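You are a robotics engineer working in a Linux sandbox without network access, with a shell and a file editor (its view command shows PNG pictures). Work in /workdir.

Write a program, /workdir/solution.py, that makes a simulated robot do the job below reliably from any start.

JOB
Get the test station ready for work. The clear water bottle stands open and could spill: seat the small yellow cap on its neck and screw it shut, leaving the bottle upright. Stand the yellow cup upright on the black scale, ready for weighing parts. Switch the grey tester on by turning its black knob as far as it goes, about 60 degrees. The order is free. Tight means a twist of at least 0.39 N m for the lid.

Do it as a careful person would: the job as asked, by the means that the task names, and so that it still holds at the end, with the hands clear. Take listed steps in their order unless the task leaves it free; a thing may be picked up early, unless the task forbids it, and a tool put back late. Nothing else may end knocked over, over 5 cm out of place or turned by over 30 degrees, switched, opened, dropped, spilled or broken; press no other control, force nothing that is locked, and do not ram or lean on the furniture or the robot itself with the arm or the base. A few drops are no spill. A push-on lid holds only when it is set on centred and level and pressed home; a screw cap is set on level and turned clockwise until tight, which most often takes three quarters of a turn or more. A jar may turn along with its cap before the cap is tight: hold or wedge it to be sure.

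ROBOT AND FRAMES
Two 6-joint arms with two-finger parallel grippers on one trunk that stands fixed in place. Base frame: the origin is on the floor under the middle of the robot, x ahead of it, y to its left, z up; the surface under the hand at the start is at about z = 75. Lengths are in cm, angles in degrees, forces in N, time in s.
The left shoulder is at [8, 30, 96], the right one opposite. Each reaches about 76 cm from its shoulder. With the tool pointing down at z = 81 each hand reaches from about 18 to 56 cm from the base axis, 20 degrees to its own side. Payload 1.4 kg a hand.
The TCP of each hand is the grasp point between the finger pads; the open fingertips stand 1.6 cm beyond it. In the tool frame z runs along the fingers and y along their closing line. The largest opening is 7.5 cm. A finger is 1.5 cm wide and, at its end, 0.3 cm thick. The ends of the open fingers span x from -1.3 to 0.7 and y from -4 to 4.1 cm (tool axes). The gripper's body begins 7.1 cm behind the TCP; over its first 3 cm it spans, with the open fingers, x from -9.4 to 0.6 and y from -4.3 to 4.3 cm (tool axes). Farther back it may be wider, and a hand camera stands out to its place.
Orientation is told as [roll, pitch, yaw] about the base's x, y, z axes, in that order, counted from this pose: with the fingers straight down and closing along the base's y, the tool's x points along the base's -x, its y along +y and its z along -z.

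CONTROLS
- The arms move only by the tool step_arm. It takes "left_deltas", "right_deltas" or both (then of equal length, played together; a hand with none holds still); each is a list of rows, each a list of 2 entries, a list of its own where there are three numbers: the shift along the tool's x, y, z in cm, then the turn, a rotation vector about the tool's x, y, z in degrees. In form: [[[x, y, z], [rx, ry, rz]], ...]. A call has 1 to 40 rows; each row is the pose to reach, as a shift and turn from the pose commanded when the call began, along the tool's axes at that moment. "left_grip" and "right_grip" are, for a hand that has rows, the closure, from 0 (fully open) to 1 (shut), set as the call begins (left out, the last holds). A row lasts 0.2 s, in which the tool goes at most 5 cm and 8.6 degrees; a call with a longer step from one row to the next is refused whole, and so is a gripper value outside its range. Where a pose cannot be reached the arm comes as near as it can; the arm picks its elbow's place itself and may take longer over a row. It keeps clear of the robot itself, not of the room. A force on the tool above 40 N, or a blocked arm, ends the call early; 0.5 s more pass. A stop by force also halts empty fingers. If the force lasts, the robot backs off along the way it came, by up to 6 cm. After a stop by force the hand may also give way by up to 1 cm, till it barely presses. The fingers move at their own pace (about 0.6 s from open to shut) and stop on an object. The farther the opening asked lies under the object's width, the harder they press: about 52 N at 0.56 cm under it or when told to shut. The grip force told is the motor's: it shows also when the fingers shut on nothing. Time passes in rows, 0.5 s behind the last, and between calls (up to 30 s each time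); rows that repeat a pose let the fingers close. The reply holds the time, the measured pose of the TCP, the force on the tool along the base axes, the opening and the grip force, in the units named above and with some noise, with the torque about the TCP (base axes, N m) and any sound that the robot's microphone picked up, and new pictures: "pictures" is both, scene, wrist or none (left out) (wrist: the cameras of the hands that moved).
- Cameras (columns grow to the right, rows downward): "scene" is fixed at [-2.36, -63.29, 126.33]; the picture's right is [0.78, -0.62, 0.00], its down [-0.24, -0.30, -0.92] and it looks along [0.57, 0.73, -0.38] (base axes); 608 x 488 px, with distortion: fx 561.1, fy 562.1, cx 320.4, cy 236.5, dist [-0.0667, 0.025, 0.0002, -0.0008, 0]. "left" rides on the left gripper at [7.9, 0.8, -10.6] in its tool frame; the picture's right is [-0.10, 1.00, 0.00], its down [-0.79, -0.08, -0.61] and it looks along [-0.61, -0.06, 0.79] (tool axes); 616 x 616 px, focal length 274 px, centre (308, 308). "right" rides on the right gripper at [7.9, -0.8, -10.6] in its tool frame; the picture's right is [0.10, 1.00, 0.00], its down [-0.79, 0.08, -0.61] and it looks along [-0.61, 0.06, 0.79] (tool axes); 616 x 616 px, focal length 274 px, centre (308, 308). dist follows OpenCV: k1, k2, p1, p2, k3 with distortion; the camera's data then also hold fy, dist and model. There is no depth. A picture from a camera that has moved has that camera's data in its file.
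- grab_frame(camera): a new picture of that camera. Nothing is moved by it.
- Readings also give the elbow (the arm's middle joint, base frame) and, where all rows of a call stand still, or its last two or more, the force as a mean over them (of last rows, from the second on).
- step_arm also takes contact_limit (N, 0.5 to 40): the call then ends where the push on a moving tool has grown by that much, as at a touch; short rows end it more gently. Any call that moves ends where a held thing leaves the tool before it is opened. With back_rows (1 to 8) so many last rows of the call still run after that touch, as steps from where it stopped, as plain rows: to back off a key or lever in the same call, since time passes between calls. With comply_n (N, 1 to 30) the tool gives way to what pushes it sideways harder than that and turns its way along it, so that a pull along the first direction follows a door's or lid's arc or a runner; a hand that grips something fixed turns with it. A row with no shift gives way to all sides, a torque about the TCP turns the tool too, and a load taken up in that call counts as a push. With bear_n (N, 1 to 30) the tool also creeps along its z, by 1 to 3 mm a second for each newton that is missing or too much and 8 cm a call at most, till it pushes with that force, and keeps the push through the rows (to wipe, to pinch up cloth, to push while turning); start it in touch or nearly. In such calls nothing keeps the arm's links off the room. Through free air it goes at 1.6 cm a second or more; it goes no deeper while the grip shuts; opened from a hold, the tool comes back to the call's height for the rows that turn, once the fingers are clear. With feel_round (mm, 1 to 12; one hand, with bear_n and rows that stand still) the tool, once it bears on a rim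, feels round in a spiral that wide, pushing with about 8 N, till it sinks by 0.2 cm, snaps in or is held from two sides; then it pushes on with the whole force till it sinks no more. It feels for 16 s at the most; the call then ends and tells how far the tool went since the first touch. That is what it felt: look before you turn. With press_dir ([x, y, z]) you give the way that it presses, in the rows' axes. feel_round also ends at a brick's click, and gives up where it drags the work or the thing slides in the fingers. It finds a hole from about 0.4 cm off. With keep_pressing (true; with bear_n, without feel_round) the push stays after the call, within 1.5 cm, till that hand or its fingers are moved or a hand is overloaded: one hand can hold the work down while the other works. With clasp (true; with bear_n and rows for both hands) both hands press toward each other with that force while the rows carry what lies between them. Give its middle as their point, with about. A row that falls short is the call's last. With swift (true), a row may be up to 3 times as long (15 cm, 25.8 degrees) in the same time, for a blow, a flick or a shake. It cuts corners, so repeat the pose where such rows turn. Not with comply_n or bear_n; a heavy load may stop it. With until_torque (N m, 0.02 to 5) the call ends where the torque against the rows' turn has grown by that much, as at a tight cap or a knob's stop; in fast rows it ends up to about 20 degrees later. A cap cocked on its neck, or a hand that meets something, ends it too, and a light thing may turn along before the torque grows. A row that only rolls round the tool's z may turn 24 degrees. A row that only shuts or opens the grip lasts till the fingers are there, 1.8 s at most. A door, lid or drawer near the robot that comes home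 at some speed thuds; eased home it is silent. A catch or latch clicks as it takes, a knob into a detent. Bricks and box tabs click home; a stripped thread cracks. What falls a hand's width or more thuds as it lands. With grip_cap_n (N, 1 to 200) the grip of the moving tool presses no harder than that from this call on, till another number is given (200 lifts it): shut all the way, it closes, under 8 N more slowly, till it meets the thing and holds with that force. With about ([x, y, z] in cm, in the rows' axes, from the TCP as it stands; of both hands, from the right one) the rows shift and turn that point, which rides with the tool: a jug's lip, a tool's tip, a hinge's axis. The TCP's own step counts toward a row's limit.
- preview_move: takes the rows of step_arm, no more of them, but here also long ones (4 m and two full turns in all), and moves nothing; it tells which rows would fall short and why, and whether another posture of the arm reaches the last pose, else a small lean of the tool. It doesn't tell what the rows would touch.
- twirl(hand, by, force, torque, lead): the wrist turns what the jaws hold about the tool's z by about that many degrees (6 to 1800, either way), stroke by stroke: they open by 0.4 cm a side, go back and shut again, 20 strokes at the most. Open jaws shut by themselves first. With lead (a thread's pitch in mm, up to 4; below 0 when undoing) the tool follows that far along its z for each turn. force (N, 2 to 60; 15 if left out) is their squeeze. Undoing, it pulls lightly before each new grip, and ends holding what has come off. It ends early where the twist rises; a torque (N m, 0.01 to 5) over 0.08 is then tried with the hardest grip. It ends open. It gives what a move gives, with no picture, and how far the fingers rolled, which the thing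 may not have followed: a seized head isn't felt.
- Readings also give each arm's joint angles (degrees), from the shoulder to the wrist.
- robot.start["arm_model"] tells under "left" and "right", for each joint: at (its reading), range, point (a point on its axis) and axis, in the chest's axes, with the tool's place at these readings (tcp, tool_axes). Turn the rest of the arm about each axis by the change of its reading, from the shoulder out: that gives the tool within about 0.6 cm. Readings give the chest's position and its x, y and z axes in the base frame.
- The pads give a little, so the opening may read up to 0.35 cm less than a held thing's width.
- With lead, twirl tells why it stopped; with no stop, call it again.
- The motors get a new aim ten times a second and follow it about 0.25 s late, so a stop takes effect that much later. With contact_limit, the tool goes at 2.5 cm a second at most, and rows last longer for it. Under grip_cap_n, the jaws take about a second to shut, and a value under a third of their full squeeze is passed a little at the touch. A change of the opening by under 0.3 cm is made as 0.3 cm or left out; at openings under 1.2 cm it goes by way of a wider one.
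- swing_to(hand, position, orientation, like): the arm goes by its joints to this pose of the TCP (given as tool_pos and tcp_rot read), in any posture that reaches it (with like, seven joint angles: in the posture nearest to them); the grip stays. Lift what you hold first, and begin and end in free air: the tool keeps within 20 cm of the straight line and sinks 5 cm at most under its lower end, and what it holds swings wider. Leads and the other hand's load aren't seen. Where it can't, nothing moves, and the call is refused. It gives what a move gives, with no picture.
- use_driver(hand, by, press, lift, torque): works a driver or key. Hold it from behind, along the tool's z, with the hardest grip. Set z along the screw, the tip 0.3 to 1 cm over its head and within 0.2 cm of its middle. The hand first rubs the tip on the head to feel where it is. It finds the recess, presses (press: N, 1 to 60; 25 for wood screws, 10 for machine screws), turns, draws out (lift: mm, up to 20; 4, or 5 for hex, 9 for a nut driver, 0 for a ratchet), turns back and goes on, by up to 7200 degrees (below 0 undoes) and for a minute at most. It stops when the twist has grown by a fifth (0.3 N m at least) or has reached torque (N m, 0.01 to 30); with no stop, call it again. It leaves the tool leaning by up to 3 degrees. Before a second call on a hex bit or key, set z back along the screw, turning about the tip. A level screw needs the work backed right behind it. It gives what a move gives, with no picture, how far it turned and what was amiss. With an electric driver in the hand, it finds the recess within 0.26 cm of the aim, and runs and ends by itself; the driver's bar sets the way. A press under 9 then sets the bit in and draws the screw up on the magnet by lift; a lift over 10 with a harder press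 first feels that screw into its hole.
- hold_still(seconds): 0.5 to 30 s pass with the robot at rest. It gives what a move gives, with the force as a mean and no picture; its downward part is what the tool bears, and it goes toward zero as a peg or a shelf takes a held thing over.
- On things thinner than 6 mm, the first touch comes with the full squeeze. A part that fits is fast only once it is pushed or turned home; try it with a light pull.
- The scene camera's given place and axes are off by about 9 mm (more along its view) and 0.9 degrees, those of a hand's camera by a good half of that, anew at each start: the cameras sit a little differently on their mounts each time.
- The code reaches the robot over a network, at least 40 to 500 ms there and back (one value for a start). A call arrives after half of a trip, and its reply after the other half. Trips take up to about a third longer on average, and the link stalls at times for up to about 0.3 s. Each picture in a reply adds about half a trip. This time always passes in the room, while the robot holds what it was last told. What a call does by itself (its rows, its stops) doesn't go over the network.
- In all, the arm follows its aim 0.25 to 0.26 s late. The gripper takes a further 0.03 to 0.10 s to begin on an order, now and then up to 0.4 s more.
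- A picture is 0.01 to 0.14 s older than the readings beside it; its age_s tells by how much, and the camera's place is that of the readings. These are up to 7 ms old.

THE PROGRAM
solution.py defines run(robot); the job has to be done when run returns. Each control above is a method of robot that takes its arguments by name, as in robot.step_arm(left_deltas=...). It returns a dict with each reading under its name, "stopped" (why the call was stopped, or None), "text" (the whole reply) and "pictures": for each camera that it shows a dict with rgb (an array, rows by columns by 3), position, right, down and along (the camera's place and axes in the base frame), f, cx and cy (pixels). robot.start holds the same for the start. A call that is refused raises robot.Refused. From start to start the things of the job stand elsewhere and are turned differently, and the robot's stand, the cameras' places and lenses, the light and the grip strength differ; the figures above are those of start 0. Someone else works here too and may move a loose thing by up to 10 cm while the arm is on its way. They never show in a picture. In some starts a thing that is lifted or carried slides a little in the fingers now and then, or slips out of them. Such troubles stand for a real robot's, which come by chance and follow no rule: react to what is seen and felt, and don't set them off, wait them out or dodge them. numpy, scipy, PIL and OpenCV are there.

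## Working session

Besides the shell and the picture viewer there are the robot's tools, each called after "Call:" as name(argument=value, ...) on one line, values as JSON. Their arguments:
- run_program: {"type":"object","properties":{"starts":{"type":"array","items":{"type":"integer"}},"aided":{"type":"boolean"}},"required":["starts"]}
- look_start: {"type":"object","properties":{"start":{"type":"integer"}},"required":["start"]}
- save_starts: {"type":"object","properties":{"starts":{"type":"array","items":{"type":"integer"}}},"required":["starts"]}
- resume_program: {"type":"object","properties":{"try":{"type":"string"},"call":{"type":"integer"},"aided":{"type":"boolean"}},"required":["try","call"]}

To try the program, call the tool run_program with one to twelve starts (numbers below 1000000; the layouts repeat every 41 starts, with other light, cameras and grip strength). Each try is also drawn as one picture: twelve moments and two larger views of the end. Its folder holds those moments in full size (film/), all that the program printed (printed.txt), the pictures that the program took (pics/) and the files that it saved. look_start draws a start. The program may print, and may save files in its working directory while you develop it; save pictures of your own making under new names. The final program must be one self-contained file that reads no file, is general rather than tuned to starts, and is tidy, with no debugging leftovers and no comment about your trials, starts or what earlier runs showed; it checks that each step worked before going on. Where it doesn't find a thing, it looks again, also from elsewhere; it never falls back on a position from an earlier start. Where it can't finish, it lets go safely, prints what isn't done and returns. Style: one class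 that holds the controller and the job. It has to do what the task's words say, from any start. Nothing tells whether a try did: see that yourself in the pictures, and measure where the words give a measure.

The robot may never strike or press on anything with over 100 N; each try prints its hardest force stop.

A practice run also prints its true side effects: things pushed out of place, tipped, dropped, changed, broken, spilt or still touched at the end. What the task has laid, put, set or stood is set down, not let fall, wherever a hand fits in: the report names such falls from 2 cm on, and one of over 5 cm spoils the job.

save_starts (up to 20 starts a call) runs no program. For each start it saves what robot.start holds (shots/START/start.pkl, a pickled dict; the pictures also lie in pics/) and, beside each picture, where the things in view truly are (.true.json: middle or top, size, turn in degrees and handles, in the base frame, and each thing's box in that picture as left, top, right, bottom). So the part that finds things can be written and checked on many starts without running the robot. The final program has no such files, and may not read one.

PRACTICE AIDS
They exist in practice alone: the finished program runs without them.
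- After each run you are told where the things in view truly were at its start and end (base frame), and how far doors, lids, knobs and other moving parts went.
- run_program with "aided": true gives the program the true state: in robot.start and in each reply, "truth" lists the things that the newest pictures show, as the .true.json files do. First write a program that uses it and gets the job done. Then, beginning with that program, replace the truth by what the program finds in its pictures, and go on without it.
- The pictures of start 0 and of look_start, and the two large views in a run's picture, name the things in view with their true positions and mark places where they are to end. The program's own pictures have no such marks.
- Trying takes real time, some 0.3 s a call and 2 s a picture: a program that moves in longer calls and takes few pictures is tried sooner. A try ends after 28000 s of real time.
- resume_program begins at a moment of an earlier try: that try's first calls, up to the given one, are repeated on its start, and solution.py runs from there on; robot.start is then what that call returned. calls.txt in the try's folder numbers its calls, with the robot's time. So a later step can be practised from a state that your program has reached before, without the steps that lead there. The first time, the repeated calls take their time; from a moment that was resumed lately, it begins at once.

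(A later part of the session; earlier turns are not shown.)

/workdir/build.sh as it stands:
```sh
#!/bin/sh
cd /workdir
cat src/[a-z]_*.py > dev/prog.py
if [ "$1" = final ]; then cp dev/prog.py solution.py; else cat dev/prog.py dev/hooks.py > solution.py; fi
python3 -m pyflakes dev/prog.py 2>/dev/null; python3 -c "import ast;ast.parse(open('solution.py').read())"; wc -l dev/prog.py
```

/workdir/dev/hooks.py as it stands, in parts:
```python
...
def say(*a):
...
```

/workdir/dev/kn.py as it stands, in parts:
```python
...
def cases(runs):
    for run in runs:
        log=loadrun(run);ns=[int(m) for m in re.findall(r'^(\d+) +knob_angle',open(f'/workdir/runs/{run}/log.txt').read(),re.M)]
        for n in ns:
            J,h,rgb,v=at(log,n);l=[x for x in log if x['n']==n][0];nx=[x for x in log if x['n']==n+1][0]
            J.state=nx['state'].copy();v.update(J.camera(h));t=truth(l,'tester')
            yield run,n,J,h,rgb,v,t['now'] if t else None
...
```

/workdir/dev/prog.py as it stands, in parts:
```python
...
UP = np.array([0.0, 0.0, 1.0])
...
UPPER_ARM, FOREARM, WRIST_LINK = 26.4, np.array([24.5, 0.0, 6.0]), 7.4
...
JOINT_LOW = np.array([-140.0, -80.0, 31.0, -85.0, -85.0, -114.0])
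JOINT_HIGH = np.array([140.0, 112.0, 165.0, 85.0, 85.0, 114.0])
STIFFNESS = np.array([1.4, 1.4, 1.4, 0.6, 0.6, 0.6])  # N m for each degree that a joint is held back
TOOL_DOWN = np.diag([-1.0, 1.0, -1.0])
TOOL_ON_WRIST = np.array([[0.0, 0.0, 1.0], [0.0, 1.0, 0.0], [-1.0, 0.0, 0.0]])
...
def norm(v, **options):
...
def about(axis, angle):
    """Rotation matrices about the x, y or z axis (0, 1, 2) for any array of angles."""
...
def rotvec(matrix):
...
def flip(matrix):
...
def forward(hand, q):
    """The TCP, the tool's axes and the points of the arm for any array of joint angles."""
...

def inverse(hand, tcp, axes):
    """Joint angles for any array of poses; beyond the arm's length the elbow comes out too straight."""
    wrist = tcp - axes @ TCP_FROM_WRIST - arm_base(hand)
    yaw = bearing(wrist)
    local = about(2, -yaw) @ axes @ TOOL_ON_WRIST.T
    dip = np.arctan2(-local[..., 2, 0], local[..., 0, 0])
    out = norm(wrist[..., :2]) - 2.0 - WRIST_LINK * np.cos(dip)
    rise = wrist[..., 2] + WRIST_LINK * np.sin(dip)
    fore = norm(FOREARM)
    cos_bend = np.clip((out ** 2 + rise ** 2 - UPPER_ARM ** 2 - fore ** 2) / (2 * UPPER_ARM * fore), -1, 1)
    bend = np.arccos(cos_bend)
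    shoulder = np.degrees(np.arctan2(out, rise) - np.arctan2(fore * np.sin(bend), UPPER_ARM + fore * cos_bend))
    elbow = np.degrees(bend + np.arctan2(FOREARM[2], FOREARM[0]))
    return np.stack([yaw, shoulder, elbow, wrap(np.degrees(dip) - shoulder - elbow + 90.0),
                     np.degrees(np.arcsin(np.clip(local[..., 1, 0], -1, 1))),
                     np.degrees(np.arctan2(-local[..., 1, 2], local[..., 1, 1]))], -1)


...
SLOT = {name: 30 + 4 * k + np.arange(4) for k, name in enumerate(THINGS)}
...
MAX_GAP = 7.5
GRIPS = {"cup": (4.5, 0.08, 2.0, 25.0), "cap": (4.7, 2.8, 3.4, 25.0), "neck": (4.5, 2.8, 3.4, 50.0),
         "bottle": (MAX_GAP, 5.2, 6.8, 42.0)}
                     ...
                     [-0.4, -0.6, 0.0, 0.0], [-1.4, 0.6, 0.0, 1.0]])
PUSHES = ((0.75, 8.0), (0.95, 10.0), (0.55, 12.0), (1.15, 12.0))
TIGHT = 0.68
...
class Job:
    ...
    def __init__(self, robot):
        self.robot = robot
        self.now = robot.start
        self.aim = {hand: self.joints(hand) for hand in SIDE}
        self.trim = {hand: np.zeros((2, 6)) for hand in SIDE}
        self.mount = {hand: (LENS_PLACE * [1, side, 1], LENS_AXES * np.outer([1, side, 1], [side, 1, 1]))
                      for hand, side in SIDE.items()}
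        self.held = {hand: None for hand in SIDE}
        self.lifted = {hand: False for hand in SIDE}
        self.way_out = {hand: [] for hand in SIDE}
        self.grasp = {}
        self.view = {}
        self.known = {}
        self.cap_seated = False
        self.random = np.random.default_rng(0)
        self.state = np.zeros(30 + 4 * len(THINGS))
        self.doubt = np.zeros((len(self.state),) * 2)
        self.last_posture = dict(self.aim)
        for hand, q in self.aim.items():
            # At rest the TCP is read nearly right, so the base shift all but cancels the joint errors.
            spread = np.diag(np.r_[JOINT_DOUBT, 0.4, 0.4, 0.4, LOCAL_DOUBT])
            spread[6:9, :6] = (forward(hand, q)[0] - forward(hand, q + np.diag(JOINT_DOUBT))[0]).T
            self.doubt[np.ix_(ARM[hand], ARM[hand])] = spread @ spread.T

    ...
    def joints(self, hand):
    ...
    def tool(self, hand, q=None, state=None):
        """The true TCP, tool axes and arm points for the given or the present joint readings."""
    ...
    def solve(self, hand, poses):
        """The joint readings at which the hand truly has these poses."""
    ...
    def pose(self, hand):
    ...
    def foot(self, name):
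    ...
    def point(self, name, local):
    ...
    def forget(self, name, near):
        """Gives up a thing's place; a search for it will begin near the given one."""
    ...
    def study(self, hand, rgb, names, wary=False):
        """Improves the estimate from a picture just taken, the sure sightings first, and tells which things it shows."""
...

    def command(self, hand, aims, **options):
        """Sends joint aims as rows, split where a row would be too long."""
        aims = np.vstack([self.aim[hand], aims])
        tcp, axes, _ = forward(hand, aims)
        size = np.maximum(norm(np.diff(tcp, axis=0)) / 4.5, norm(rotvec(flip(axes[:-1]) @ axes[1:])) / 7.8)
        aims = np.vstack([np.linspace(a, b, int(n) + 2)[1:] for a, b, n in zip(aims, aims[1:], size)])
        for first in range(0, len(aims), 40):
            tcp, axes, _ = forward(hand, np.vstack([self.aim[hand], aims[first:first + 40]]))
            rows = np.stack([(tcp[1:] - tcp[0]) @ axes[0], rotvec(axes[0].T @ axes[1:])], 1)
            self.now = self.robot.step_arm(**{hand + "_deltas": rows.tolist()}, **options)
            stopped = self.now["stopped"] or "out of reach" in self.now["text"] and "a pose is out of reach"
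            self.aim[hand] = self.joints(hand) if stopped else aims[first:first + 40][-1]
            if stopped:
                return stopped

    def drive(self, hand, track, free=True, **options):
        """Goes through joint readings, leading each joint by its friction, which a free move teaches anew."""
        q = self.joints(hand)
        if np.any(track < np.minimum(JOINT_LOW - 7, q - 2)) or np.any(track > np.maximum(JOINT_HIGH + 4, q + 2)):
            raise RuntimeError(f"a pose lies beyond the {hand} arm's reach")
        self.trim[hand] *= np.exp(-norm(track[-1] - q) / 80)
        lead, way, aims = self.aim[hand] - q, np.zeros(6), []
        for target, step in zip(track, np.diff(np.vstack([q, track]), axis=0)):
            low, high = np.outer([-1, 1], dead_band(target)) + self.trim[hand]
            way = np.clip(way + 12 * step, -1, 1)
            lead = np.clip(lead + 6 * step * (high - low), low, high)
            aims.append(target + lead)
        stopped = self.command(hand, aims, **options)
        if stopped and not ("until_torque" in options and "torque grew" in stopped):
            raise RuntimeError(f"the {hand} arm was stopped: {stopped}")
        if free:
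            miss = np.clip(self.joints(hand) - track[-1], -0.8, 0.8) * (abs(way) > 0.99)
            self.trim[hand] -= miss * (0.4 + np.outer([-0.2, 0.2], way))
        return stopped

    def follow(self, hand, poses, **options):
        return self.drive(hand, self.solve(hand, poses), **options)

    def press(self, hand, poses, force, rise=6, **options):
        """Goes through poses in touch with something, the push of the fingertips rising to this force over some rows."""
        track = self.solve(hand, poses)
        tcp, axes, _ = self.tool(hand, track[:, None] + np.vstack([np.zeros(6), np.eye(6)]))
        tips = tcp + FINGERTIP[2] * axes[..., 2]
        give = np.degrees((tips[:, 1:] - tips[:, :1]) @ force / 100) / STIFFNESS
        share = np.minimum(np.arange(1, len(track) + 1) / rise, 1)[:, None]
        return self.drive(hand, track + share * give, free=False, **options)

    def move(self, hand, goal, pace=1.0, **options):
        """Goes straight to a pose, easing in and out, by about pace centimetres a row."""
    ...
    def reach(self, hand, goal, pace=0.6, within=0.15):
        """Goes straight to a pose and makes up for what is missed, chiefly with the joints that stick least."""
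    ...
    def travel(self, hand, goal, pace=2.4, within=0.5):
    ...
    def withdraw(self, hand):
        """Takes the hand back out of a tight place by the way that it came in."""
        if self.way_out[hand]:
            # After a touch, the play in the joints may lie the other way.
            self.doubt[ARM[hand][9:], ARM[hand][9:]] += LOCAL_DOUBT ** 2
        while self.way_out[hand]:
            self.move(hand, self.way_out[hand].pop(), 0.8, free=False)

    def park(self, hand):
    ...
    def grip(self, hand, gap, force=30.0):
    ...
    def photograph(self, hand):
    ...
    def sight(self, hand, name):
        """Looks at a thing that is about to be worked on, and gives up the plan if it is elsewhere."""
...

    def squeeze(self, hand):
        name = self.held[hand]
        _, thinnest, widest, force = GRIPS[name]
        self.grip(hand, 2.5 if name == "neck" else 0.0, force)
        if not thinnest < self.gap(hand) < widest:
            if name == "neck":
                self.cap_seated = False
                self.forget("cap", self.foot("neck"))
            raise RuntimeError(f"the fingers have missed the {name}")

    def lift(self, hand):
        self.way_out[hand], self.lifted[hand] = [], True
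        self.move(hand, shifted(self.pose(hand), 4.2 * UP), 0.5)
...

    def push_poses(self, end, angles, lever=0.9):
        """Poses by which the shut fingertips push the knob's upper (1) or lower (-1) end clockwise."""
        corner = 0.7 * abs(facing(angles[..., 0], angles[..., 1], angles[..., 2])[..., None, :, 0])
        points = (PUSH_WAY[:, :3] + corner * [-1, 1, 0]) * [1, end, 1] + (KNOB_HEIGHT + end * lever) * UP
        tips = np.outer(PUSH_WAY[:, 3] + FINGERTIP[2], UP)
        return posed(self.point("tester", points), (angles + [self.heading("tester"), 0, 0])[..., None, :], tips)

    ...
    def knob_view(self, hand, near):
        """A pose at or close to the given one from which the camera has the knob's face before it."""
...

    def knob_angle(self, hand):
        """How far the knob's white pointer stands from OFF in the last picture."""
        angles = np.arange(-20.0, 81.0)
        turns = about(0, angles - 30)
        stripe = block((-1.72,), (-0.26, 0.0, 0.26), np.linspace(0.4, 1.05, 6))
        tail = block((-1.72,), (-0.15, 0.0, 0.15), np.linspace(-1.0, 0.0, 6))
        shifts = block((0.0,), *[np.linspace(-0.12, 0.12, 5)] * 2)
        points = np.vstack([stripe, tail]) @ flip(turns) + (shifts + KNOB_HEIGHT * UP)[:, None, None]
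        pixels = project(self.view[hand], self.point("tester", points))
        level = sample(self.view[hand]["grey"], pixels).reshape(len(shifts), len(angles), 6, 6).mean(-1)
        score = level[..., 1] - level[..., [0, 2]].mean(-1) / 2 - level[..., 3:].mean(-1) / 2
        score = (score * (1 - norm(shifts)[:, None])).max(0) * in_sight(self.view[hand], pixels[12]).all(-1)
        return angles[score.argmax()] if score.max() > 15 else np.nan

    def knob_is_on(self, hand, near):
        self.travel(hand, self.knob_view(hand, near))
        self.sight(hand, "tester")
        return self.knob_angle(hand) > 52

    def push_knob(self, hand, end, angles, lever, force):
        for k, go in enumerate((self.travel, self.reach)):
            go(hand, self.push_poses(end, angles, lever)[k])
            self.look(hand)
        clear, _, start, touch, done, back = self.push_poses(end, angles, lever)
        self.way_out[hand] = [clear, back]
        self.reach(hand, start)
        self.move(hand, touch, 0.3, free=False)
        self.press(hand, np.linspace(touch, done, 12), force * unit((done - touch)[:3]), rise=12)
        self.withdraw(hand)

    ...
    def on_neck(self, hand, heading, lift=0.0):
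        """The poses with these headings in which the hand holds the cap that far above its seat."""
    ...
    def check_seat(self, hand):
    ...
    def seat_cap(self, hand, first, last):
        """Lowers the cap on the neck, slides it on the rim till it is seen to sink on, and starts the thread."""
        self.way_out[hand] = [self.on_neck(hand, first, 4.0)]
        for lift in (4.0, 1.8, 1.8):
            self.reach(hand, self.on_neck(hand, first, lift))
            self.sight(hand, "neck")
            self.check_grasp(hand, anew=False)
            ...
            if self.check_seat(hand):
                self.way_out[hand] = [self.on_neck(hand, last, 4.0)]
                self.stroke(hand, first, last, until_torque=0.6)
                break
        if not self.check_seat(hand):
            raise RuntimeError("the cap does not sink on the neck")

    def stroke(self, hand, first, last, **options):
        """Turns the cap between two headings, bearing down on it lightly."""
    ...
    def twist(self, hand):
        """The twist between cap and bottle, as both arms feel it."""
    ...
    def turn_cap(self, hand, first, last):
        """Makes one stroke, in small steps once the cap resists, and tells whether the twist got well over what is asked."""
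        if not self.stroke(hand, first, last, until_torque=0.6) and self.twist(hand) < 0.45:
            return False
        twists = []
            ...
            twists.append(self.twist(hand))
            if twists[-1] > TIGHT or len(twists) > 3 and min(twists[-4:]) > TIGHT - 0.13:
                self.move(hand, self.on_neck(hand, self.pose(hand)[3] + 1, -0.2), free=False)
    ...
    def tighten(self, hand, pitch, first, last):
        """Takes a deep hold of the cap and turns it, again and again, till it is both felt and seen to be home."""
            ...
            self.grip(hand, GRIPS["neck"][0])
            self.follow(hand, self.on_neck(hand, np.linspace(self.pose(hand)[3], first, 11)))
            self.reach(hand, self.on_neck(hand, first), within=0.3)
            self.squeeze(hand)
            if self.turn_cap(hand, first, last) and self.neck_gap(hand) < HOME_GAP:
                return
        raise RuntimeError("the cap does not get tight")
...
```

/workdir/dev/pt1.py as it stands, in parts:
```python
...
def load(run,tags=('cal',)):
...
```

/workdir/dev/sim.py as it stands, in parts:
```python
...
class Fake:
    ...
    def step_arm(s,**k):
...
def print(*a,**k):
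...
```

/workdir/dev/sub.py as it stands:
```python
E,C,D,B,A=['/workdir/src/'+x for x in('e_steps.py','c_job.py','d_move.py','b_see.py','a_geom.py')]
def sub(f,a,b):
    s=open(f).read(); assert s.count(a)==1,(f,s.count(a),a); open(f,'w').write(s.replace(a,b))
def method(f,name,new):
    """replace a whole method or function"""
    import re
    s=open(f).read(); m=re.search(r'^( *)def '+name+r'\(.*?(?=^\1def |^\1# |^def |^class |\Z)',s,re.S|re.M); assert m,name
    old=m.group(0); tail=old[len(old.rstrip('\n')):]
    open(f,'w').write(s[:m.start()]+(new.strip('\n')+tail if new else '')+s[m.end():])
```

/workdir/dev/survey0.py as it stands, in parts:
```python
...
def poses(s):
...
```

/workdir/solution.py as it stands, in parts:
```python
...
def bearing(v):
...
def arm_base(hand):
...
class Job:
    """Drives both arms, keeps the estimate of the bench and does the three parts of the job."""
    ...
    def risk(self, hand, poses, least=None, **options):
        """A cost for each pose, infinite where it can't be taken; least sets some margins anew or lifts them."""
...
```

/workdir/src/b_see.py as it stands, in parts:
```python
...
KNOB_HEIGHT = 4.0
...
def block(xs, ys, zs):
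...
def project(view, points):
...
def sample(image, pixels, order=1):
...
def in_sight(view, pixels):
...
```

```bash
cd /workdir; python3 - <<'E'
exec(open('/workdir/dev/sub.py').read())
sub(A,'''JOINT_HIGH = np.array([140.0, 112.0, 165.0, 85.0, 85.0, 114.0])
''','''JOINT_HIGH = np.array([140.0, 112.0, 165.0, 85.0, 85.0, 114.0])
JOINT_SPARE = np.array([6.0, 5.0, 6.0, 2.0, 2.0, 3.0])  # what a move may take beyond the range that is planned with
''')
sub(A,'''def inverse(hand, tcp, axes):
    """Joint angles for any array of poses; beyond the arm's length the elbow comes out too straight."""''','''def inverse(hand, tcp, axes):
    """Joint angles for any array of poses; beyond its length the arm points there with too straight an elbow."""''')
sub(A,'''    cos_bend = np.clip((out ** 2 + rise ** 2 - UPPER_ARM ** 2 - fore ** 2) / (2 * UPPER_ARM * fore), -1, 1)''','''    cos_bend = np.clip((out ** 2 + rise ** 2 - UPPER_ARM ** 2 - fore ** 2) / (2 * UPPER_ARM * fore), -1, 0.985)''')
method(D,'command','''    def command(self, hand, aims, **options):
        """Sends joint aims as rows, split where a row would be too long, and tells why they were stopped, if so."""
        aims = np.vstack([self.aim[hand], aims])
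        tcp, axes, _ = forward(hand, aims)
        size = np.maximum(norm(np.diff(tcp, axis=0)) / 4.5, norm(rotvec(flip(axes[:-1]) @ axes[1:])) / 7.8)
        aims = np.vstack([np.linspace(a, b, int(n) + 2)[1:] for a, b, n in zip(aims, aims[1:], size)])
        for first in range(0, len(aims), 40):
            tcp, axes, _ = forward(hand, np.vstack([self.aim[hand], aims[first:first + 40]]))
            rows = np.stack([(tcp[1:] - tcp[0]) @ axes[0], rotvec(axes[0].T @ axes[1:])], 1)
            self.now = self.robot.step_arm(**{hand + "_deltas": rows.tolist()}, **options)
            self.clicks += "click" in self.now["text"]
            if self.now["stopped"]:
                self.aim[hand] = self.joints(hand)
                return self.now["stopped"]
            self.aim[hand] = aims[first:first + 40][-1]
            if "out of reach" in self.now["text"]:
                return self.regain(hand, self.aim[hand])
''')
sub(D,'''    def drive(self''','''    def regain(self, hand, wanted):
        """After a row that fell short the commanded pose is unknown; this sets it to the measured one."""
        self.aim[hand] = self.joints(hand)
        self.robot.swing_to(hand=hand, position=self.now[hand + "_tool_pos"], orientation=self.now[hand + "_tcp_rot"],
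                            like=self.now[hand + "_joint angles"])
        return "a pose is out of reach" if norm(forward(hand, wanted)[0] - self.now[hand + "_tool_pos"]) > 2.5 else None

    def drive(self''')
sub(D,'''        q = self.joints(hand)
        if np.any(track < np.minimum(JOINT_LOW - 7, q - 2)) or np.any(track > np.maximum(JOINT_HIGH + 4, q + 2)):
            raise RuntimeError(f"a pose lies beyond the {hand} arm's reach")
''','''        q, track = self.joints(hand), np.clip(track, JOINT_LOW - JOINT_SPARE, JOINT_HIGH + JOINT_SPARE)
''')
sub(D,'''    def follow(self, hand, poses, **options):
        return self.drive(hand, self.solve(hand, poses), **options)
''','''    def track(self, hand, poses):
        """The joint readings that come nearest to these poses, which must be all but within reach."""
        track = np.clip(self.solve(hand, poses), JOINT_LOW - JOINT_SPARE, JOINT_HIGH + JOINT_SPARE)
        if norm(self.tool(hand, track)[0] - poses[:, :3]).max() > 2.0:
            raise RuntimeError(f"a pose lies beyond the {hand} arm's reach")
        return track

    def follow(self, hand, poses, **options):
        return self.drive(hand, self.track(hand, poses), **options)
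''')
sub(D,'''        track = self.solve(hand, poses)
        tcp, axes, _ = self.tool(hand, track[:, None]''','''        track = self.track(hand, poses)
        tcp, axes, _ = self.tool(hand, track[:, None]''')
sub(D,'''            self.move(hand, self.way_out[hand].pop(), 0.8, free=False)
''','''            self.move(hand, self.way_out[hand][-1], 0.8, free=False)
            self.way_out[hand].pop()
''') if 0 else None
sub(C,'''        self.cap_seated = False
        self.random''','''        self.cap_seated = False
        self.clicks = 0
        self.random''')
sub(C,'PUSHES = ((0.75, 8.0), (0.95, 10.0), (0.55, 12.0), (1.15, 12.0))','PUSHES = ((0.2, 9.0), (0.35, 11.0), (0.0, 12.0), (0.2, 14.0))')
sub(E,'''    def push_poses(self, end, angles, lever=0.9):''','''    def push_poses(self, end, angles, higher=0.2):''')
sub(E,'(KNOB_HEIGHT + end * lever) * UP','(KNOB_HEIGHT + end * 0.95 + higher) * UP')
method(E,'knob_angle','''    def knob_angle(self, hand):
        """How far the knob's white pointer stands from OFF in the last picture."""
        angles = np.arange(-20.0, 81.0)
        stripe = block((-1.72,), (-0.18, 0.0, 0.18), np.linspace(0.4, 1.05, 6))
        tail = block((-1.72,), (-0.12, 0.0, 0.12), np.linspace(-1.1, 0.1, 6))
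        middles = block((0.0,), *[np.linspace(-0.24, 0.24, 9)] * 2) + KNOB_HEIGHT * UP
        points = np.vstack([stripe, tail]) @ flip(about(0, angles - 30)) + middles[:, None, None]
        pixels = project(self.view[hand], self.point("tester", points))
        level = sample(self.view[hand]["grey"], pixels).reshape(len(middles), len(angles), 6, 6).mean(-1)
        score = level[..., 1] - level[..., [0, 2]].min(-1) / 2 - level[..., 3:].mean(-1) / 2
        score = (score * in_sight(self.view[hand], pixels).all(-1)).max(0)
        return angles[score.argmax()] if score.max() > 15 else np.nan
''')
method(E,'knob_is_on','''    def knob_is_on(self, hand, near):
        """The knob is seen at its stop, or nearly there after its detent has clicked."""
        self.travel(hand, self.knob_view(hand, near))
        self.sight(hand, "tester")
        return self.knob_angle(hand) > (48 if self.clicks else 56)
''')
sub(E,'def push_knob(self, hand, end, angles, lever, force):','def push_knob(self, hand, end, angles, higher, force):')
s=open(E).read().replace('angles, lever)','angles, higher)');open(E,'w').write(s)
method(E,'squeeze','''    def squeeze(self, hand):
        """Shuts the fingers on the thing to hold; on the neck only once the cap is felt there."""
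        name = self.held[hand]
        _, thinnest, widest, force = GRIPS[name]
        for gap in (2.6, 0.0) if name == "neck" else (0.0,):
            self.grip(hand, gap, force)
            if not thinnest < self.gap(hand) < widest:
                if name == "neck":
                    self.cap_seated = False
                    self.forget("cap", self.foot("neck"))
                raise RuntimeError(f"the fingers have missed the {name}")
''')
sub(C,'"neck": (4.5, 2.8, 3.4, 50.0)','"neck": (4.5, 2.8, 3.4, 60.0)')
sub(E,'''                self.way_out[hand] = [self.on_neck(hand, last, 4.0)]
                self.stroke(hand, first, last, until_torque=0.6)
                break
        if not self.check_seat(hand):
            raise RuntimeError("the cap does not sink on the neck")
''','''                self.stroke(hand, first, last, until_torque=0.45)
                if self.check_seat(hand):
                    return
                self.stroke(hand, self.pose(hand)[3], first)
        raise RuntimeError("the cap does not sink on the neck")
''')
sub(E,'until_torque=0.6) and self.twist(hand) < 0.45','until_torque=0.35) and self.twist(hand) < 0.3')
sub(E,'min(twists[-4:]) > TIGHT - 0.13','np.mean(twists[-4:]) > TIGHT - 0.16')
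E
cat > /tmp/s.py <<'E'
def test(J):
    h='left'
    J.regain(h,J.aim[h])
    say('after', J.robot.hold_still(seconds=0.5)['text'])
    p=J.pose(h)
    J.follow(h, J.on_neck(h, np.linspace(p[3], -35, 11)))
    J.reach(h, J.on_neck(h, -35), within=0.3)
    J.held[h]='neck'
    J.tighten(h,42,-35.,-100.)
E
python3 dev/res.py 027_start234 195 /tmp/s.py
```

```text
1412 dev/prog.py
```

Call:
resume_program(try="027_start234", call=195, aided=true)

```text
start 234: the program ran to its end; ended at 517 s after 44 calls; force stops 0; side effects: water bottle is still touched; picture: runs/028_start234/film.png
truly, at the start (base frame, cm): plastic cup middle [40.2, -10.5, 80.0], turned -134.0 degrees; bench scale pan top [65.8, 3.0, 76.8], turned -90.0 degrees; tester power knob middle [62.1, 22.8, 79.0], turned to 0.0 degrees (shut 0.0, open 60.0); water bottle middle [24.3, 14.4, 85.6], turned 91.0 degrees; lid middle [35.0, 34.0, 75.6], turned -90.0 degrees; thin wire end middle [34.7, 39.8, 75.1], turned -79.0 degrees; ink pad middle [53.0, -37.2, 75.8], turned -90.0 degrees; batch card middle [52.0, -24.0, 75.1], turned -86.0 degrees; plug block middle [51.7, 38.8, 75.7], turned -91.0 degrees; plug block middle [55.3, 39.3, 75.4], turned -86.0 degrees; black wire middle [52.4, 46.1, 75.3]; plug block middle [59.4, 38.8, 75.4], turned -91.0 degrees; red wire middle [54.1, 46.4, 75.3]; test switch lever middle [50.0, -9.9, 75.3], turned to -0.0 degrees (shut 0.0, open 16.0); switch wire middle [33.6, 52.3, 75.1]; test switch middle [50.0, -8.5, 75.3], turned -90.0 degrees
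truly, at the end (base frame, cm): plastic cup middle [66.2, 3.2, 81.8], turned -136.0 degrees; tester power knob middle [62.1, 22.8, 79.0], turned to 60.0 degrees (shut 0.0, open 60.0); water bottle middle [24.5, 15.3, 85.8], turned 89.0 degrees; lid middle [24.4, 16.5, 96.1], turned -8.0 degrees; switch wire middle [49.1, 5.8, 75.1]; thin wire end middle [34.7, 39.8, 75.1], turned -79.0 degrees; switch wire middle [50.9, 5.8, 75.1]; test switch middle [50.0, -8.5, 75.3], turned -90.0 degrees; bench scale tare button middle [55.4, -2.5, 76.9], slid to -0.0 (shut 0.0, open 0.2); plug block middle [51.7, 38.8, 75.7], turned -91.0 degrees; switch wire middle [33.6, 52.3, 75.1]; plug block middle [55.3, 39.3, 75.4], turned -86.0 degrees; bench scale middle [64.0, 3.0, 75.9], turned -90.0 degrees; black wire middle [52.4, 46.1, 75.3]; first switch lever middle [30.0, 57.1, 75.3], turned to -0.0 degrees (shut 0.0, open 16.0); plug block middle [59.4, 38.8, 75.4], turned -91.0 degrees
truly, parts that move: tester power knob turns from 0 (shut) to 60 (open) degrees: 0 at the start, 0 to 60 on the way, 60 at the end; test switch lever turns from 0 (shut) to 16 (open) degrees: -0 at the start, -0 to -0 on the way, -0 at the end; bench scale tare button slides from 0 (shut) to 2 (open) mm: -0 at the start, -0 to -0 on the way, -0 at the end; first switch lever turns from 0 (shut) to 16 (open) degrees: -0 at the start, -0 to -0 on the way, -0 at the end
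^^^^^^^^^^^^^^^^^^^^^^^^^^^^^^^^^^^^^^^^^^^^^^^^^^^^^^^^^^^^^^^^
  File "solution.py", line 934, in press
    return self.drive(hand, track + share * give, free=False, **options)
           ~~~~~~~~~~^^^^^^^^^^^^^^^^^^^^^^^^^^^^^^^^^^^^^^^^^^^^^^^^^^^
  File "solution.py", line 1431, in g
    try: r = f(self, *a, **k)
             ~^^^^^^^^^^^^^^^
  File "solution.py", line 911, in drive
    raise RuntimeError(f"the {hand} arm was stopped: {stopped}")
RuntimeError: the left arm was stopped: stopped in row 15 (left hand): the held thing left the tool; the commanded pose is now the measured one
```

```bash
cd /workdir; head -30 runs/028_start234/log.txt | cut -c1-200; grep -v "^left\|^right\|^chest" runs/028_start234/log.txt | tail -n +8 | head -60 | cut -c1-160
```

```text
after time_s: 429.7
left_tool_pos: [24.25, 14.16, 95.96]
left_tcp_rot: [-5.2, -46.2, -97.5]
left_ft_force: [0.2, -0.5, -0.5]
left_mean force: [0.03, -0.08, -0.13]
left_torque: [0.01, -0.02, -0.03]
left_finger_gap: 4.48
left_gripper_force: 0.0
left_joint angles: [19.0, -11.8, 0.0, 124.4, 62.8, 43.7, -78.7]
left_elbow: [2.78, 31.1, 121.82]
right_tool_pos: [22.83, 15.15, 86.6]
right_tcp_rot: [-15.9, -86.6, 125.8]
right_ft_force: [-1.2, 3.1, -0.8]
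right_mean force: [-0.6, 2.63, 0.42]
right_torque: [0.11, 0.1, -0.1]
right_finger_gap: 5.84
right_gripper_force: 39.7
right_joint angles: [53.1, 41.6, 0.0, 128.1, -73.7, 33.4, -5.9]
right_elbow: [17.7, -14.41, 115.7]
chest position: [0.01, -0.01, 96.01]
chest axes: [[1.0, 0.0, 0.0], [0.0, 1.0, 0.0], [0.0, 0.0, 1.0]]
198 433s go l [24.  14.8 96.3 -35.  42.5  0.1] miss [0.  0.02 0.03] [-0.  0.4 0.1] F [0 1 -1] Tz -0.09 -0.08 gap 4.48 
199 434s go l [23.9 14.7 96.1 -34.6 41.9  0.3] miss [-0.07 -0.02 -0.17] [0.4 -0.2 0.3] F [-1 2 -2] Tz -0.05 -0.07 gap 4.48 
== tighten left 42 -35.0 -100.0
200 435s grip l 4.5 -> 4.48 0.1
201 438s go l [24.  14.7 96.1 -35.  41.5 -0.1] miss [0.02 -0.01 -0.11] [-0. -0.5 -0.1] F [0 -1 0] Tz 0.03 -0.08 gap 4.48 
202 439s go l [24.1 14.8 96.3 -34.7 41.9  0.5] miss [0.07 0.03 -0. ] [0.3 -0.1 0.5] F [2 -1 3] Tz -0.01 -0.1 gap 4.48 
203 440s grip l 2.6 -> 3.01 26.0
204 442s grip l 0.0 -> 2.97 51.5
205 446s go l [24.2  14.1  96.4 -101.4  45.  -1.9] miss [-0.29 -1.06 0.48] [-0.6 3.4 -0.8] F [-2 -5 0] Tz 0.24 -0.25 gap 2.45 
203 440s grip l 2.6 -> 3.01 26.0
204 442s grip l 0.0 -> 2.97 51.5
205 446s go l [24.2  14.1  96.4 -101.4  45.  -1.9] miss [-0.29 -1.06 0.48] [-0.6 3.4 -0.8] F [-2 -5 0] Tz 0.24 -0.25 gap 2.45 
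205  turn_cap 0.0s False 
206 447s grip l 4.5 -> 4.55 0.1
207 450s go l [24.  14.8 96.2 -35.2 42.2  0.1] miss [-0.  0.08 -0.02] [-0.2 0.2 0.1] F [2 1 2] Tz -0.1 -0.06 gap 4.55 
208 451s go l [23.9 14.7 96.1 -34.5 41.7  0.3] miss [-0.08 0.  -0.17] [0.5 -0.3 0.3] F [0 2 -2] Tz -0.1 -0.1 gap 4.55 
209 452s grip l 2.6 -> 3.01 25.7
210 454s grip l 0.0 -> 2.97 51.1
211 460s go l [24.4  14.3  96.2 -100.6  44.6  -2.5] miss [-0.11 -0.88 0.28] [0.2 3. -1.4] F [-4 -6 0] Tz 0.78 -0.54 gap 2.59 
212 462s go l [24.2  14.2  96.3 -105.  44.9  -2.1] miss [-0.32 -0.93 0.33] [-0.6 3.3 -1.1] F [-5 -4 0] Tz 0.28 -0.29 gap 2.45 
213 463s go l [24.1  14.2  96.3 -108.3  45.4  -2.5] miss [-0.5 -0.97 0.35] [-1.  3.7 -1.5] F [-4 -5 -2] Tz 0.27 -0.29 gap 2.34 
213  turn_cap 0.0s False 
  TEXT 215 ["left hand out of reach, approached as far as the arm can: row 1 (row 1: the arm can't take that pose from this posture; short by 0.0 cm and 4.0 deg
215 465s grip l 4.5 -> 4.44 0.1
216 469s go l [24.1 14.8 96.3 -34.5 42.7  0.6] miss [0.15 0.08 0.09] [0.5 0.7 0.6] F [0 1 1] Tz 0.01 -0.14 gap 4.44 
217 470s go l [24.1 14.7 96.2 -34.4 41.9  0.5] miss [0.1 -0.01 -0.02] [0.6 -0.1 0.5] F [0 2 -2] Tz 0.02 -0.06 gap 4.44 
218 472s grip l 2.6 -> 2.97 25.3
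219 473s grip l 0.0 -> 2.97 51.8
220 476s go l [24.1  14.  96.4 -101.7  45.1  -1.7] miss [-0.35 -1.14 0.53] [-1.  3.5 -0.6] F [-4 -7 1] Tz 0.36 -0.06 gap 2.24 
220  turn_cap 0.0s False 
221 478s grip l 4.5 -> 4.51 0.0
222 480s go l [24.1 14.8 96.4 -34.9 42.6  0.2] miss [0.07 0.11 0.12] [0.1 0.6 0.2] F [2 1 2] Tz -0.1 -0.11 gap 4.51 
223 482s go l [24.  14.8 96.2 -34.6 41.9  0.2] miss [0.05 0.07 -0.07] [0.4 -0.1 0.2] F [0 2 -2] Tz -0.03 -0.11 gap 4.51 
224 483s grip l 2.6 -> 2.97 26.1
225 484s grip l 0.0 -> 2.94 52.3
226 491s go l [24.2  14.1  96.3 -101.7  44.6  -1.6] miss [-0.27 -1.01 0.37] [-0.9 3. -0.6] F [-3 -4 0] Tz 0.23 -0.28 gap 2.31 
226  turn_cap 0.0s False 
227 493s grip l 4.5 -> 4.48 0.1
228 496s go l [24.  14.8 96.3 -34.6 42.3  0.4] miss [0.03 0.1 0. ] [0.4 0.3 0.4] F [0 2 -1] Tz -0.09 -0.08 gap 4.48 
229 497s go l [24.  14.8 96.2 -34.5 41.7  0.3] miss [0.03 0.06 -0.09] [0.5 -0.3 0.3] F [0 2 -3] Tz -0.07 -0.1 gap 4.48 
230 498s grip l 2.6 -> 2.97 25.7
231 500s grip l 0.0 -> 2.94 52.0
232 503s go l [24.1  14.1  96.3 -102.1  45.  -2.1] miss [-0.38 -1.07 0.38] [-1.3 3.3 -1. ] F [-5 -5 0] Tz 0.29 -0.24 gap 2.27 
232  turn_cap 0.0s False 
  TEXT 234 ["left hand out of reach, approached as far as the arm can: row 1 (row 1: the arm can't take that pose from this posture; short by 0.0 cm and 3.0 deg
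234 505s grip l 4.5 -> 4.55 0.2
235 509s go l [24.1 14.9 96.3 -34.5 42.2  0.6] miss [0.07 0.12 0.01] [0.5 0.2 0.6] F [2 0 3] Tz -0.07 -0.07 gap 4.55 
236 510s go l [24.  14.8 96.2 -34.6 41.8  0.4] miss [0.02 0.06 -0.1 ] [0.4 -0.2 0.4] F [0 2 -1] Tz -0.01 -0.09 gap 4.55 
237 511s grip l 2.6 -> 2.97 25.5
238 512s grip l 0.0 -> 2.94 51.3
  TEXT 239 ['stopped in row 15 (left hand): the held thing left the tool; the commanded pose is now the measured one']
!! drive the left arm was stopped: stopped in row 15 (left hand): the held thing left the tool; the commanded pose is now the measured one
Traceback (most recent call last):
 File "solution.py", line 1495, in run
  try: _run(_Robot(robot))
     ~~~~^^^^^^^^^^^^^^^
 File "solution.py", line 1515, in _run
  J=Job(robot);J.__dict__.update(_D);_N[0]=195;J.last_posture={h:J.joints(h) for h in SIDE};test(J)
                                               ~~~~^^^
 File "solution.py", line 1512, in test
  J.tighten(h,42,-35.,-100.)
  ~~~~~~~~~^^^^^^^^^^^^^^^^^
 File "solution.py", line 1431, in g
  try: r = f(self, *a, **k)
       ~^^^^^^^^^^^^^^^
 File "solution.py", line 1347, in tighten
  if self.turn_cap(hand, first, last) and self.neck_gap(hand) < HOME_GAP:
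    ~~~~~~~~~~~~~^^^^^^^^^^^^^^^^^^^
 File "solution.py", line 1431, in g
```

```bash
cd /workdir; python3 - <<'E'
exec(open('/workdir/dev/sub.py').read())
sub(E,'''first, 11)))
            self.reach(hand, self.on_neck(hand, first), within=0.3)
''','''first, 11)))
            self.doubt[SLOT["neck"][:2], SLOT["neck"][:2]] += 0.3 ** 2
            self.study(hand, self.photograph(hand), ["neck"])
            self.reach(hand, self.on_neck(hand, first), within=0.3)
''')
E
python3 dev/res.py 027_start234 195 /tmp/s.py
```

```text
1414 dev/prog.py
```

Call:
resume_program(try="027_start234", call=195, aided=true)

```text
start 234: the program ran to its end; ended at 463 s after 22 calls; force stops 0; side effects: water bottle is still touched; water bottle/cap is still touched; picture: runs/029_start234/film.png
truly, at the start (base frame, cm): plastic cup middle [40.2, -10.5, 80.0], turned -134.0 degrees; bench scale pan top [65.8, 3.0, 76.8], turned -90.0 degrees; tester power knob middle [62.1, 22.8, 79.0], turned to 0.0 degrees (shut 0.0, open 60.0); water bottle middle [24.3, 14.4, 85.6], turned 91.0 degrees; lid middle [35.0, 34.0, 75.6], turned -90.0 degrees; thin wire end middle [34.7, 39.8, 75.1], turned -79.0 degrees; ink pad middle [53.0, -37.2, 75.8], turned -90.0 degrees; batch card middle [52.0, -24.0, 75.1], turned -86.0 degrees; plug block middle [51.7, 38.8, 75.7], turned -91.0 degrees; plug block middle [55.3, 39.3, 75.4], turned -86.0 degrees; black wire middle [52.4, 46.1, 75.3]; plug block middle [59.4, 38.8, 75.4], turned -91.0 degrees; red wire middle [54.1, 46.4, 75.3]; test switch lever middle [50.0, -9.9, 75.3], turned to -0.0 degrees (shut 0.0, open 16.0); switch wire middle [33.6, 52.3, 75.1]; test switch middle [50.0, -8.5, 75.3], turned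 -90.0 degrees
truly, at the end (base frame, cm): plastic cup middle [66.2, 3.2, 81.8], turned -136.0 degrees; tester power knob middle [62.1, 22.8, 79.0], turned to 60.0 degrees (shut 0.0, open 60.0); water bottle middle [24.3, 15.1, 85.8], turned 90.0 degrees; lid middle [24.3, 15.8, 96.1], turned -7.0 degrees; switch wire middle [49.1, 5.8, 75.1]; switch wire middle [50.9, 5.8, 75.1]; test switch middle [50.0, -8.5, 75.3], turned -90.0 degrees; bench scale tare button middle [55.4, -2.5, 76.9], slid to -0.0 (shut 0.0, open 0.2); plug block middle [51.7, 38.8, 75.7], turned -91.0 degrees; switch wire middle [33.6, 52.3, 75.1]; plug block middle [55.3, 39.3, 75.4], turned -86.0 degrees; bench scale middle [64.0, 3.0, 75.9], turned -90.0 degrees; black wire middle [52.4, 46.1, 75.3]; first switch lever middle [30.0, 57.1, 75.3], turned to -0.0 degrees (shut 0.0, open 16.0); plug block middle [59.4, 38.8, 75.4], turned -91.0 degrees; red wire middle [54.1, 46.4, 75.3]
truly, parts that move: tester power knob turns from 0 (shut) to 60 (open) degrees: 0 at the start, 0 to 60 on the way, 60 at the end; test switch lever turns from 0 (shut) to 16 (open) degrees: -0 at the start, -0 to -0 on the way, -0 at the end; bench scale tare button slides from 0 (shut) to 2 (open) mm: -0 at the start, -0 to -0 on the way, -0 at the end; first switch lever turns from 0 (shut) to 16 (open) degrees: -0 at the start, -0 to -0 on the way, -0 at the end
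```

```bash
cd /workdir; grep -v "^left\|^right\|^chest" runs/029_start234/log.txt | head -60 | cut -c1-140
```

```text
after time_s: 429.7
198 433s go l [24.  14.8 96.2 -35.  42.5 -0.1] miss [-0.02 0.05 -0.01] [-0.  0.4 -0.1] F [1 2 -1] Tz -0.1 -0.08 gap 4.48 
199 434s go l [23.9 14.8 96.1 -35.  41.9  0.1] miss [-0.08 0.03 -0.2 ] [0. -0.2 0.1] F [-1 2 -2] Tz -0.03 -0.07 gap 4.48 
== tighten left 42 -35.0 -100.0
200 435s grip l 4.5 -> 4.48 0.1
201 438s go l [24.  14.8 96.2 -34.9 41.8 -0.2] miss [0.02 0.04 -0.06] [0.1 -0.2 -0.2] F [-2 2 -1] Tz -0.01 -0.06 gap 4.48 
202  look l neck[-0.38 0.87] | neck:1.0:19 neck:1.0:41
   true bottle [24.1, 15.1, 85.8] 92.0 4 
203 441s go l [23.3 16.2 96.3 -35.4 42.  -0.2] miss [0.06 -0.16 -0.07] [-0.4 0. -0.2] F [-1 -2 3] Tz 0.1 -0.06 gap 4.48 
204 442s grip l 2.6 -> 3.08 32.0
205 443s grip l 0.0 -> 3.04 51.9
  TEXT 207 ["left hand out of reach, approached as far as the arm can: row 1 (row 1: the arm would meet the robot's body; short by 0.6 cm an
207 444s go l [23.3 16.2 96.3 -35.3 42.  -0.4] miss [-0.43 -0.56 0.23] [65.4 0.4 0.6] F [1 -2 2] Tz 0.13 -0.18 gap 3.04 
207  turn_cap 0.0s False 
208 446s grip l 4.5 -> 4.44 0.0
209 449s go l [23.1 16.3 96.5 -35.2 42.2 -0.3] miss [-0.05 -0.01 0.09] [-0.2 0.2 -0.3] F [1 0 0] Tz -0.02 -0.08 gap 4.44 
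210  look l neck[0.03 0.33] | neck:0.9:27 neck:0.9:30
   true bottle [24.1, 15.1, 85.8] 92.0 4 
211 452s go l [23.5 15.9 96.2 -34.7 41.5  0.1] miss [-0.06 0.06 -0.14] [0.3 -0.5 0.1] F [0 -1 1] Tz 0.04 -0.1 gap 4.44 
212 453s grip l 2.6 -> 3.08 31.2
213 454s grip l 0.0 -> 3.04 51.9
214 459s go l [24.6 16.3 96.2 -97.9 41.6 -2.1] miss [0.54 0.06 0.17] [2.9 -0.1 -1.1] F [-1 -3 -1] Tz 0.93 -0.92 gap 3.04 
215 461s go l [24.6 16.3 96.2 -99.5 41.6 -2.2] miss [0.55 0.08 0.15] [2.1 -0.1 -1.1] F [-4 -2 0] Tz 0.86 -0.68 gap 3.04 
216 462s go l [24.5 16.2 96.2 -97.8 41.8 -0.8] miss [0.27 0.1 0.04] [0.7 -0.2 -0.8] F [3 0 1] Tz 0.41 -0.43 gap 3.04 
216  turn_cap 0.0s True 
217  neck_gap 0.1s 0.2 
cpu 1 calls 217
```

```bash
cd /workdir; grep -h "TEXT 207" runs/029_start234/log.txt; ./build.sh; cat >> solution.py <<'E'

def _run(robot):
    J=Job(robot);h='left';rng=np.random.default_rng(1);out=[]
    J.follow(h, np.linspace(np.r_[J.pose(h)[:3],0,0,0], np.r_[34,26,100,0,30,0], 9)[1:])
    t0,a0,_=forward(h,J.aim[h]);J.known['bottle']=1;J.state[SLOT['bottle'][:3]]=[100,100,75]
    while len(out)<900:
        tcp=np.array([rng.uniform(16,40),rng.uniform(-5,55),rng.choice([76.5,84,86,96,96,100,104])])
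        p=np.r_[tcp,bearing(tcp-arm_base(h))+rng.uniform(-100,100),rng.uniform(10,86),rng.choice([0,0,rng.uniform(-40,40)])]
        if not np.isfinite(J.risk(h,p[None],other=())[0]): continue
        q=J.solve(h,p)
        if q[2]<115: continue
        t,a,_=forward(h,q)
        try: r=robot.preview_move(left_deltas=[[((t-t0)@a0).tolist(),rotvec(a0.T@a).tolist()]])['text']
        except robot.Refused as e: r='REF '+str(e)
        out.append((p,q,r))
    _pk.dump(out,open('prev.pkl','wb'))
E
```

```text
  TEXT 207 ["left hand out of reach, approached as far as the arm can: row 1 (row 1: the arm would meet the robot's body; short by 0.6 cm and 1.0 degrees)"]
1414 dev/prog.py
```

Call:
resume_program(try="027_start234", call=0)

```text
refused: call: 1 to 360 in that try
```

```bash
cd /workdir; python3 - <<'E'
import pickle,re,collections,glob
out=pickle.load(open(sorted(glob.glob('runs/03*/prev.pkl'))[-1],'rb'))
c=collections.Counter(re.sub(r'-?[\d.]+','N',r) [:260] for p,q,r in out)
for k,v in c.most_common(12): print(v,k)
E
```

```text
Traceback (most recent call last):
  File "<stdin>", line 2, in <module>
IndexError: list index out of range
```

Call:
resume_program(try="027_start234", call=2)

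```text
start 234: the program ran to its end; ended at 226 s after 901 calls; force stops 0; side effects: none; picture: runs/030_start234/film.png
truly, at the start (base frame, cm): plastic cup middle [40.2, -10.5, 80.0], turned -134.0 degrees; bench scale pan top [65.8, 3.0, 76.8], turned -90.0 degrees; tester power knob middle [62.1, 22.8, 79.0], turned to 0.0 degrees (shut 0.0, open 60.0); water bottle middle [24.3, 14.4, 85.6], turned 91.0 degrees; lid middle [35.0, 34.0, 75.6], turned -90.0 degrees; thin wire end middle [34.7, 39.8, 75.1], turned -79.0 degrees; ink pad middle [53.0, -37.2, 75.8], turned -90.0 degrees; batch card middle [52.0, -24.0, 75.1], turned -86.0 degrees; plug block middle [51.7, 38.8, 75.7], turned -91.0 degrees; plug block middle [55.3, 39.3, 75.4], turned -86.0 degrees; black wire middle [52.4, 46.1, 75.3]; plug block middle [59.4, 38.8, 75.4], turned -91.0 degrees; red wire middle [54.1, 46.4, 75.3]; test switch lever middle [50.0, -9.9, 75.3], turned to -0.0 degrees (shut 0.0, open 16.0); switch wire middle [33.6, 52.3, 75.1]; test switch middle [50.0, -8.5, 75.3], turned -90.0 degrees
truly, at the end (base frame, cm): plastic cup middle [40.2, -10.5, 80.0], turned -134.0 degrees; bench scale pan top [65.8, 3.0, 76.8], turned -90.0 degrees; tester power knob middle [62.1, 22.8, 79.0], turned to 0.0 degrees (shut 0.0, open 60.0); water bottle middle [24.3, 14.4, 85.6], turned 91.0 degrees; lid middle [35.0, 34.0, 75.6], turned -90.0 degrees; thin wire end middle [34.7, 39.8, 75.1], turned -79.0 degrees; ink pad middle [53.0, -37.2, 75.8], turned -90.0 degrees; batch card middle [52.0, -24.0, 75.1], turned -86.0 degrees; plug block middle [51.7, 38.8, 75.7], turned -91.0 degrees; test switch lever middle [50.0, -9.9, 75.3], turned to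 -0.0 degrees (shut 0.0, open 16.0); rubber stamp middle [64.0, -22.0, 78.9], turned -80.0 degrees; plug block middle [55.3, 39.3, 75.4], turned -86.0 degrees; test switch middle [50.0, -8.5, 75.3], turned -90.0 degrees; switch wire middle [49.1, 5.8, 75.1]; switch wire middle [50.9, 5.8, 75.1]; pliers middle [60.2, -46.3, 75.8], turned 5.0 degrees
truly, parts that move: tester power knob turns from 0 (shut) to 60 (open) degrees: 0 at the start, 0 to 0 on the way, 0 at the end; test switch lever turns from 0 (shut) to 16 (open) degrees: -0 at the start, -0 to -0 on the way, -0 at the end
```

```bash
cd /workdir; python3 - <<'E'
import pickle,re,collections,glob
out=pickle.load(open(sorted(glob.glob('runs/03*/prev.pkl'))[-1],'rb'))
c=collections.Counter(re.sub(r'-?[\d.]+','N',r) [:260] for p,q,r in out)
for k,v in c.most_common(12): print(v,k)
E
```

```text
863 every row is in reach
30 left hand would fall short: row N (row N: the arm would meet the robot's body; short by N cm and N degrees; no clear posture reaches the last pose from here; it does with the tool turned by [N, N, N] degrees about the base axes)
7 left hand would fall short: row N (row N: the arm would meet the robot's body; short by N cm and N degrees; another posture of the arm reaches the last pose)
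```

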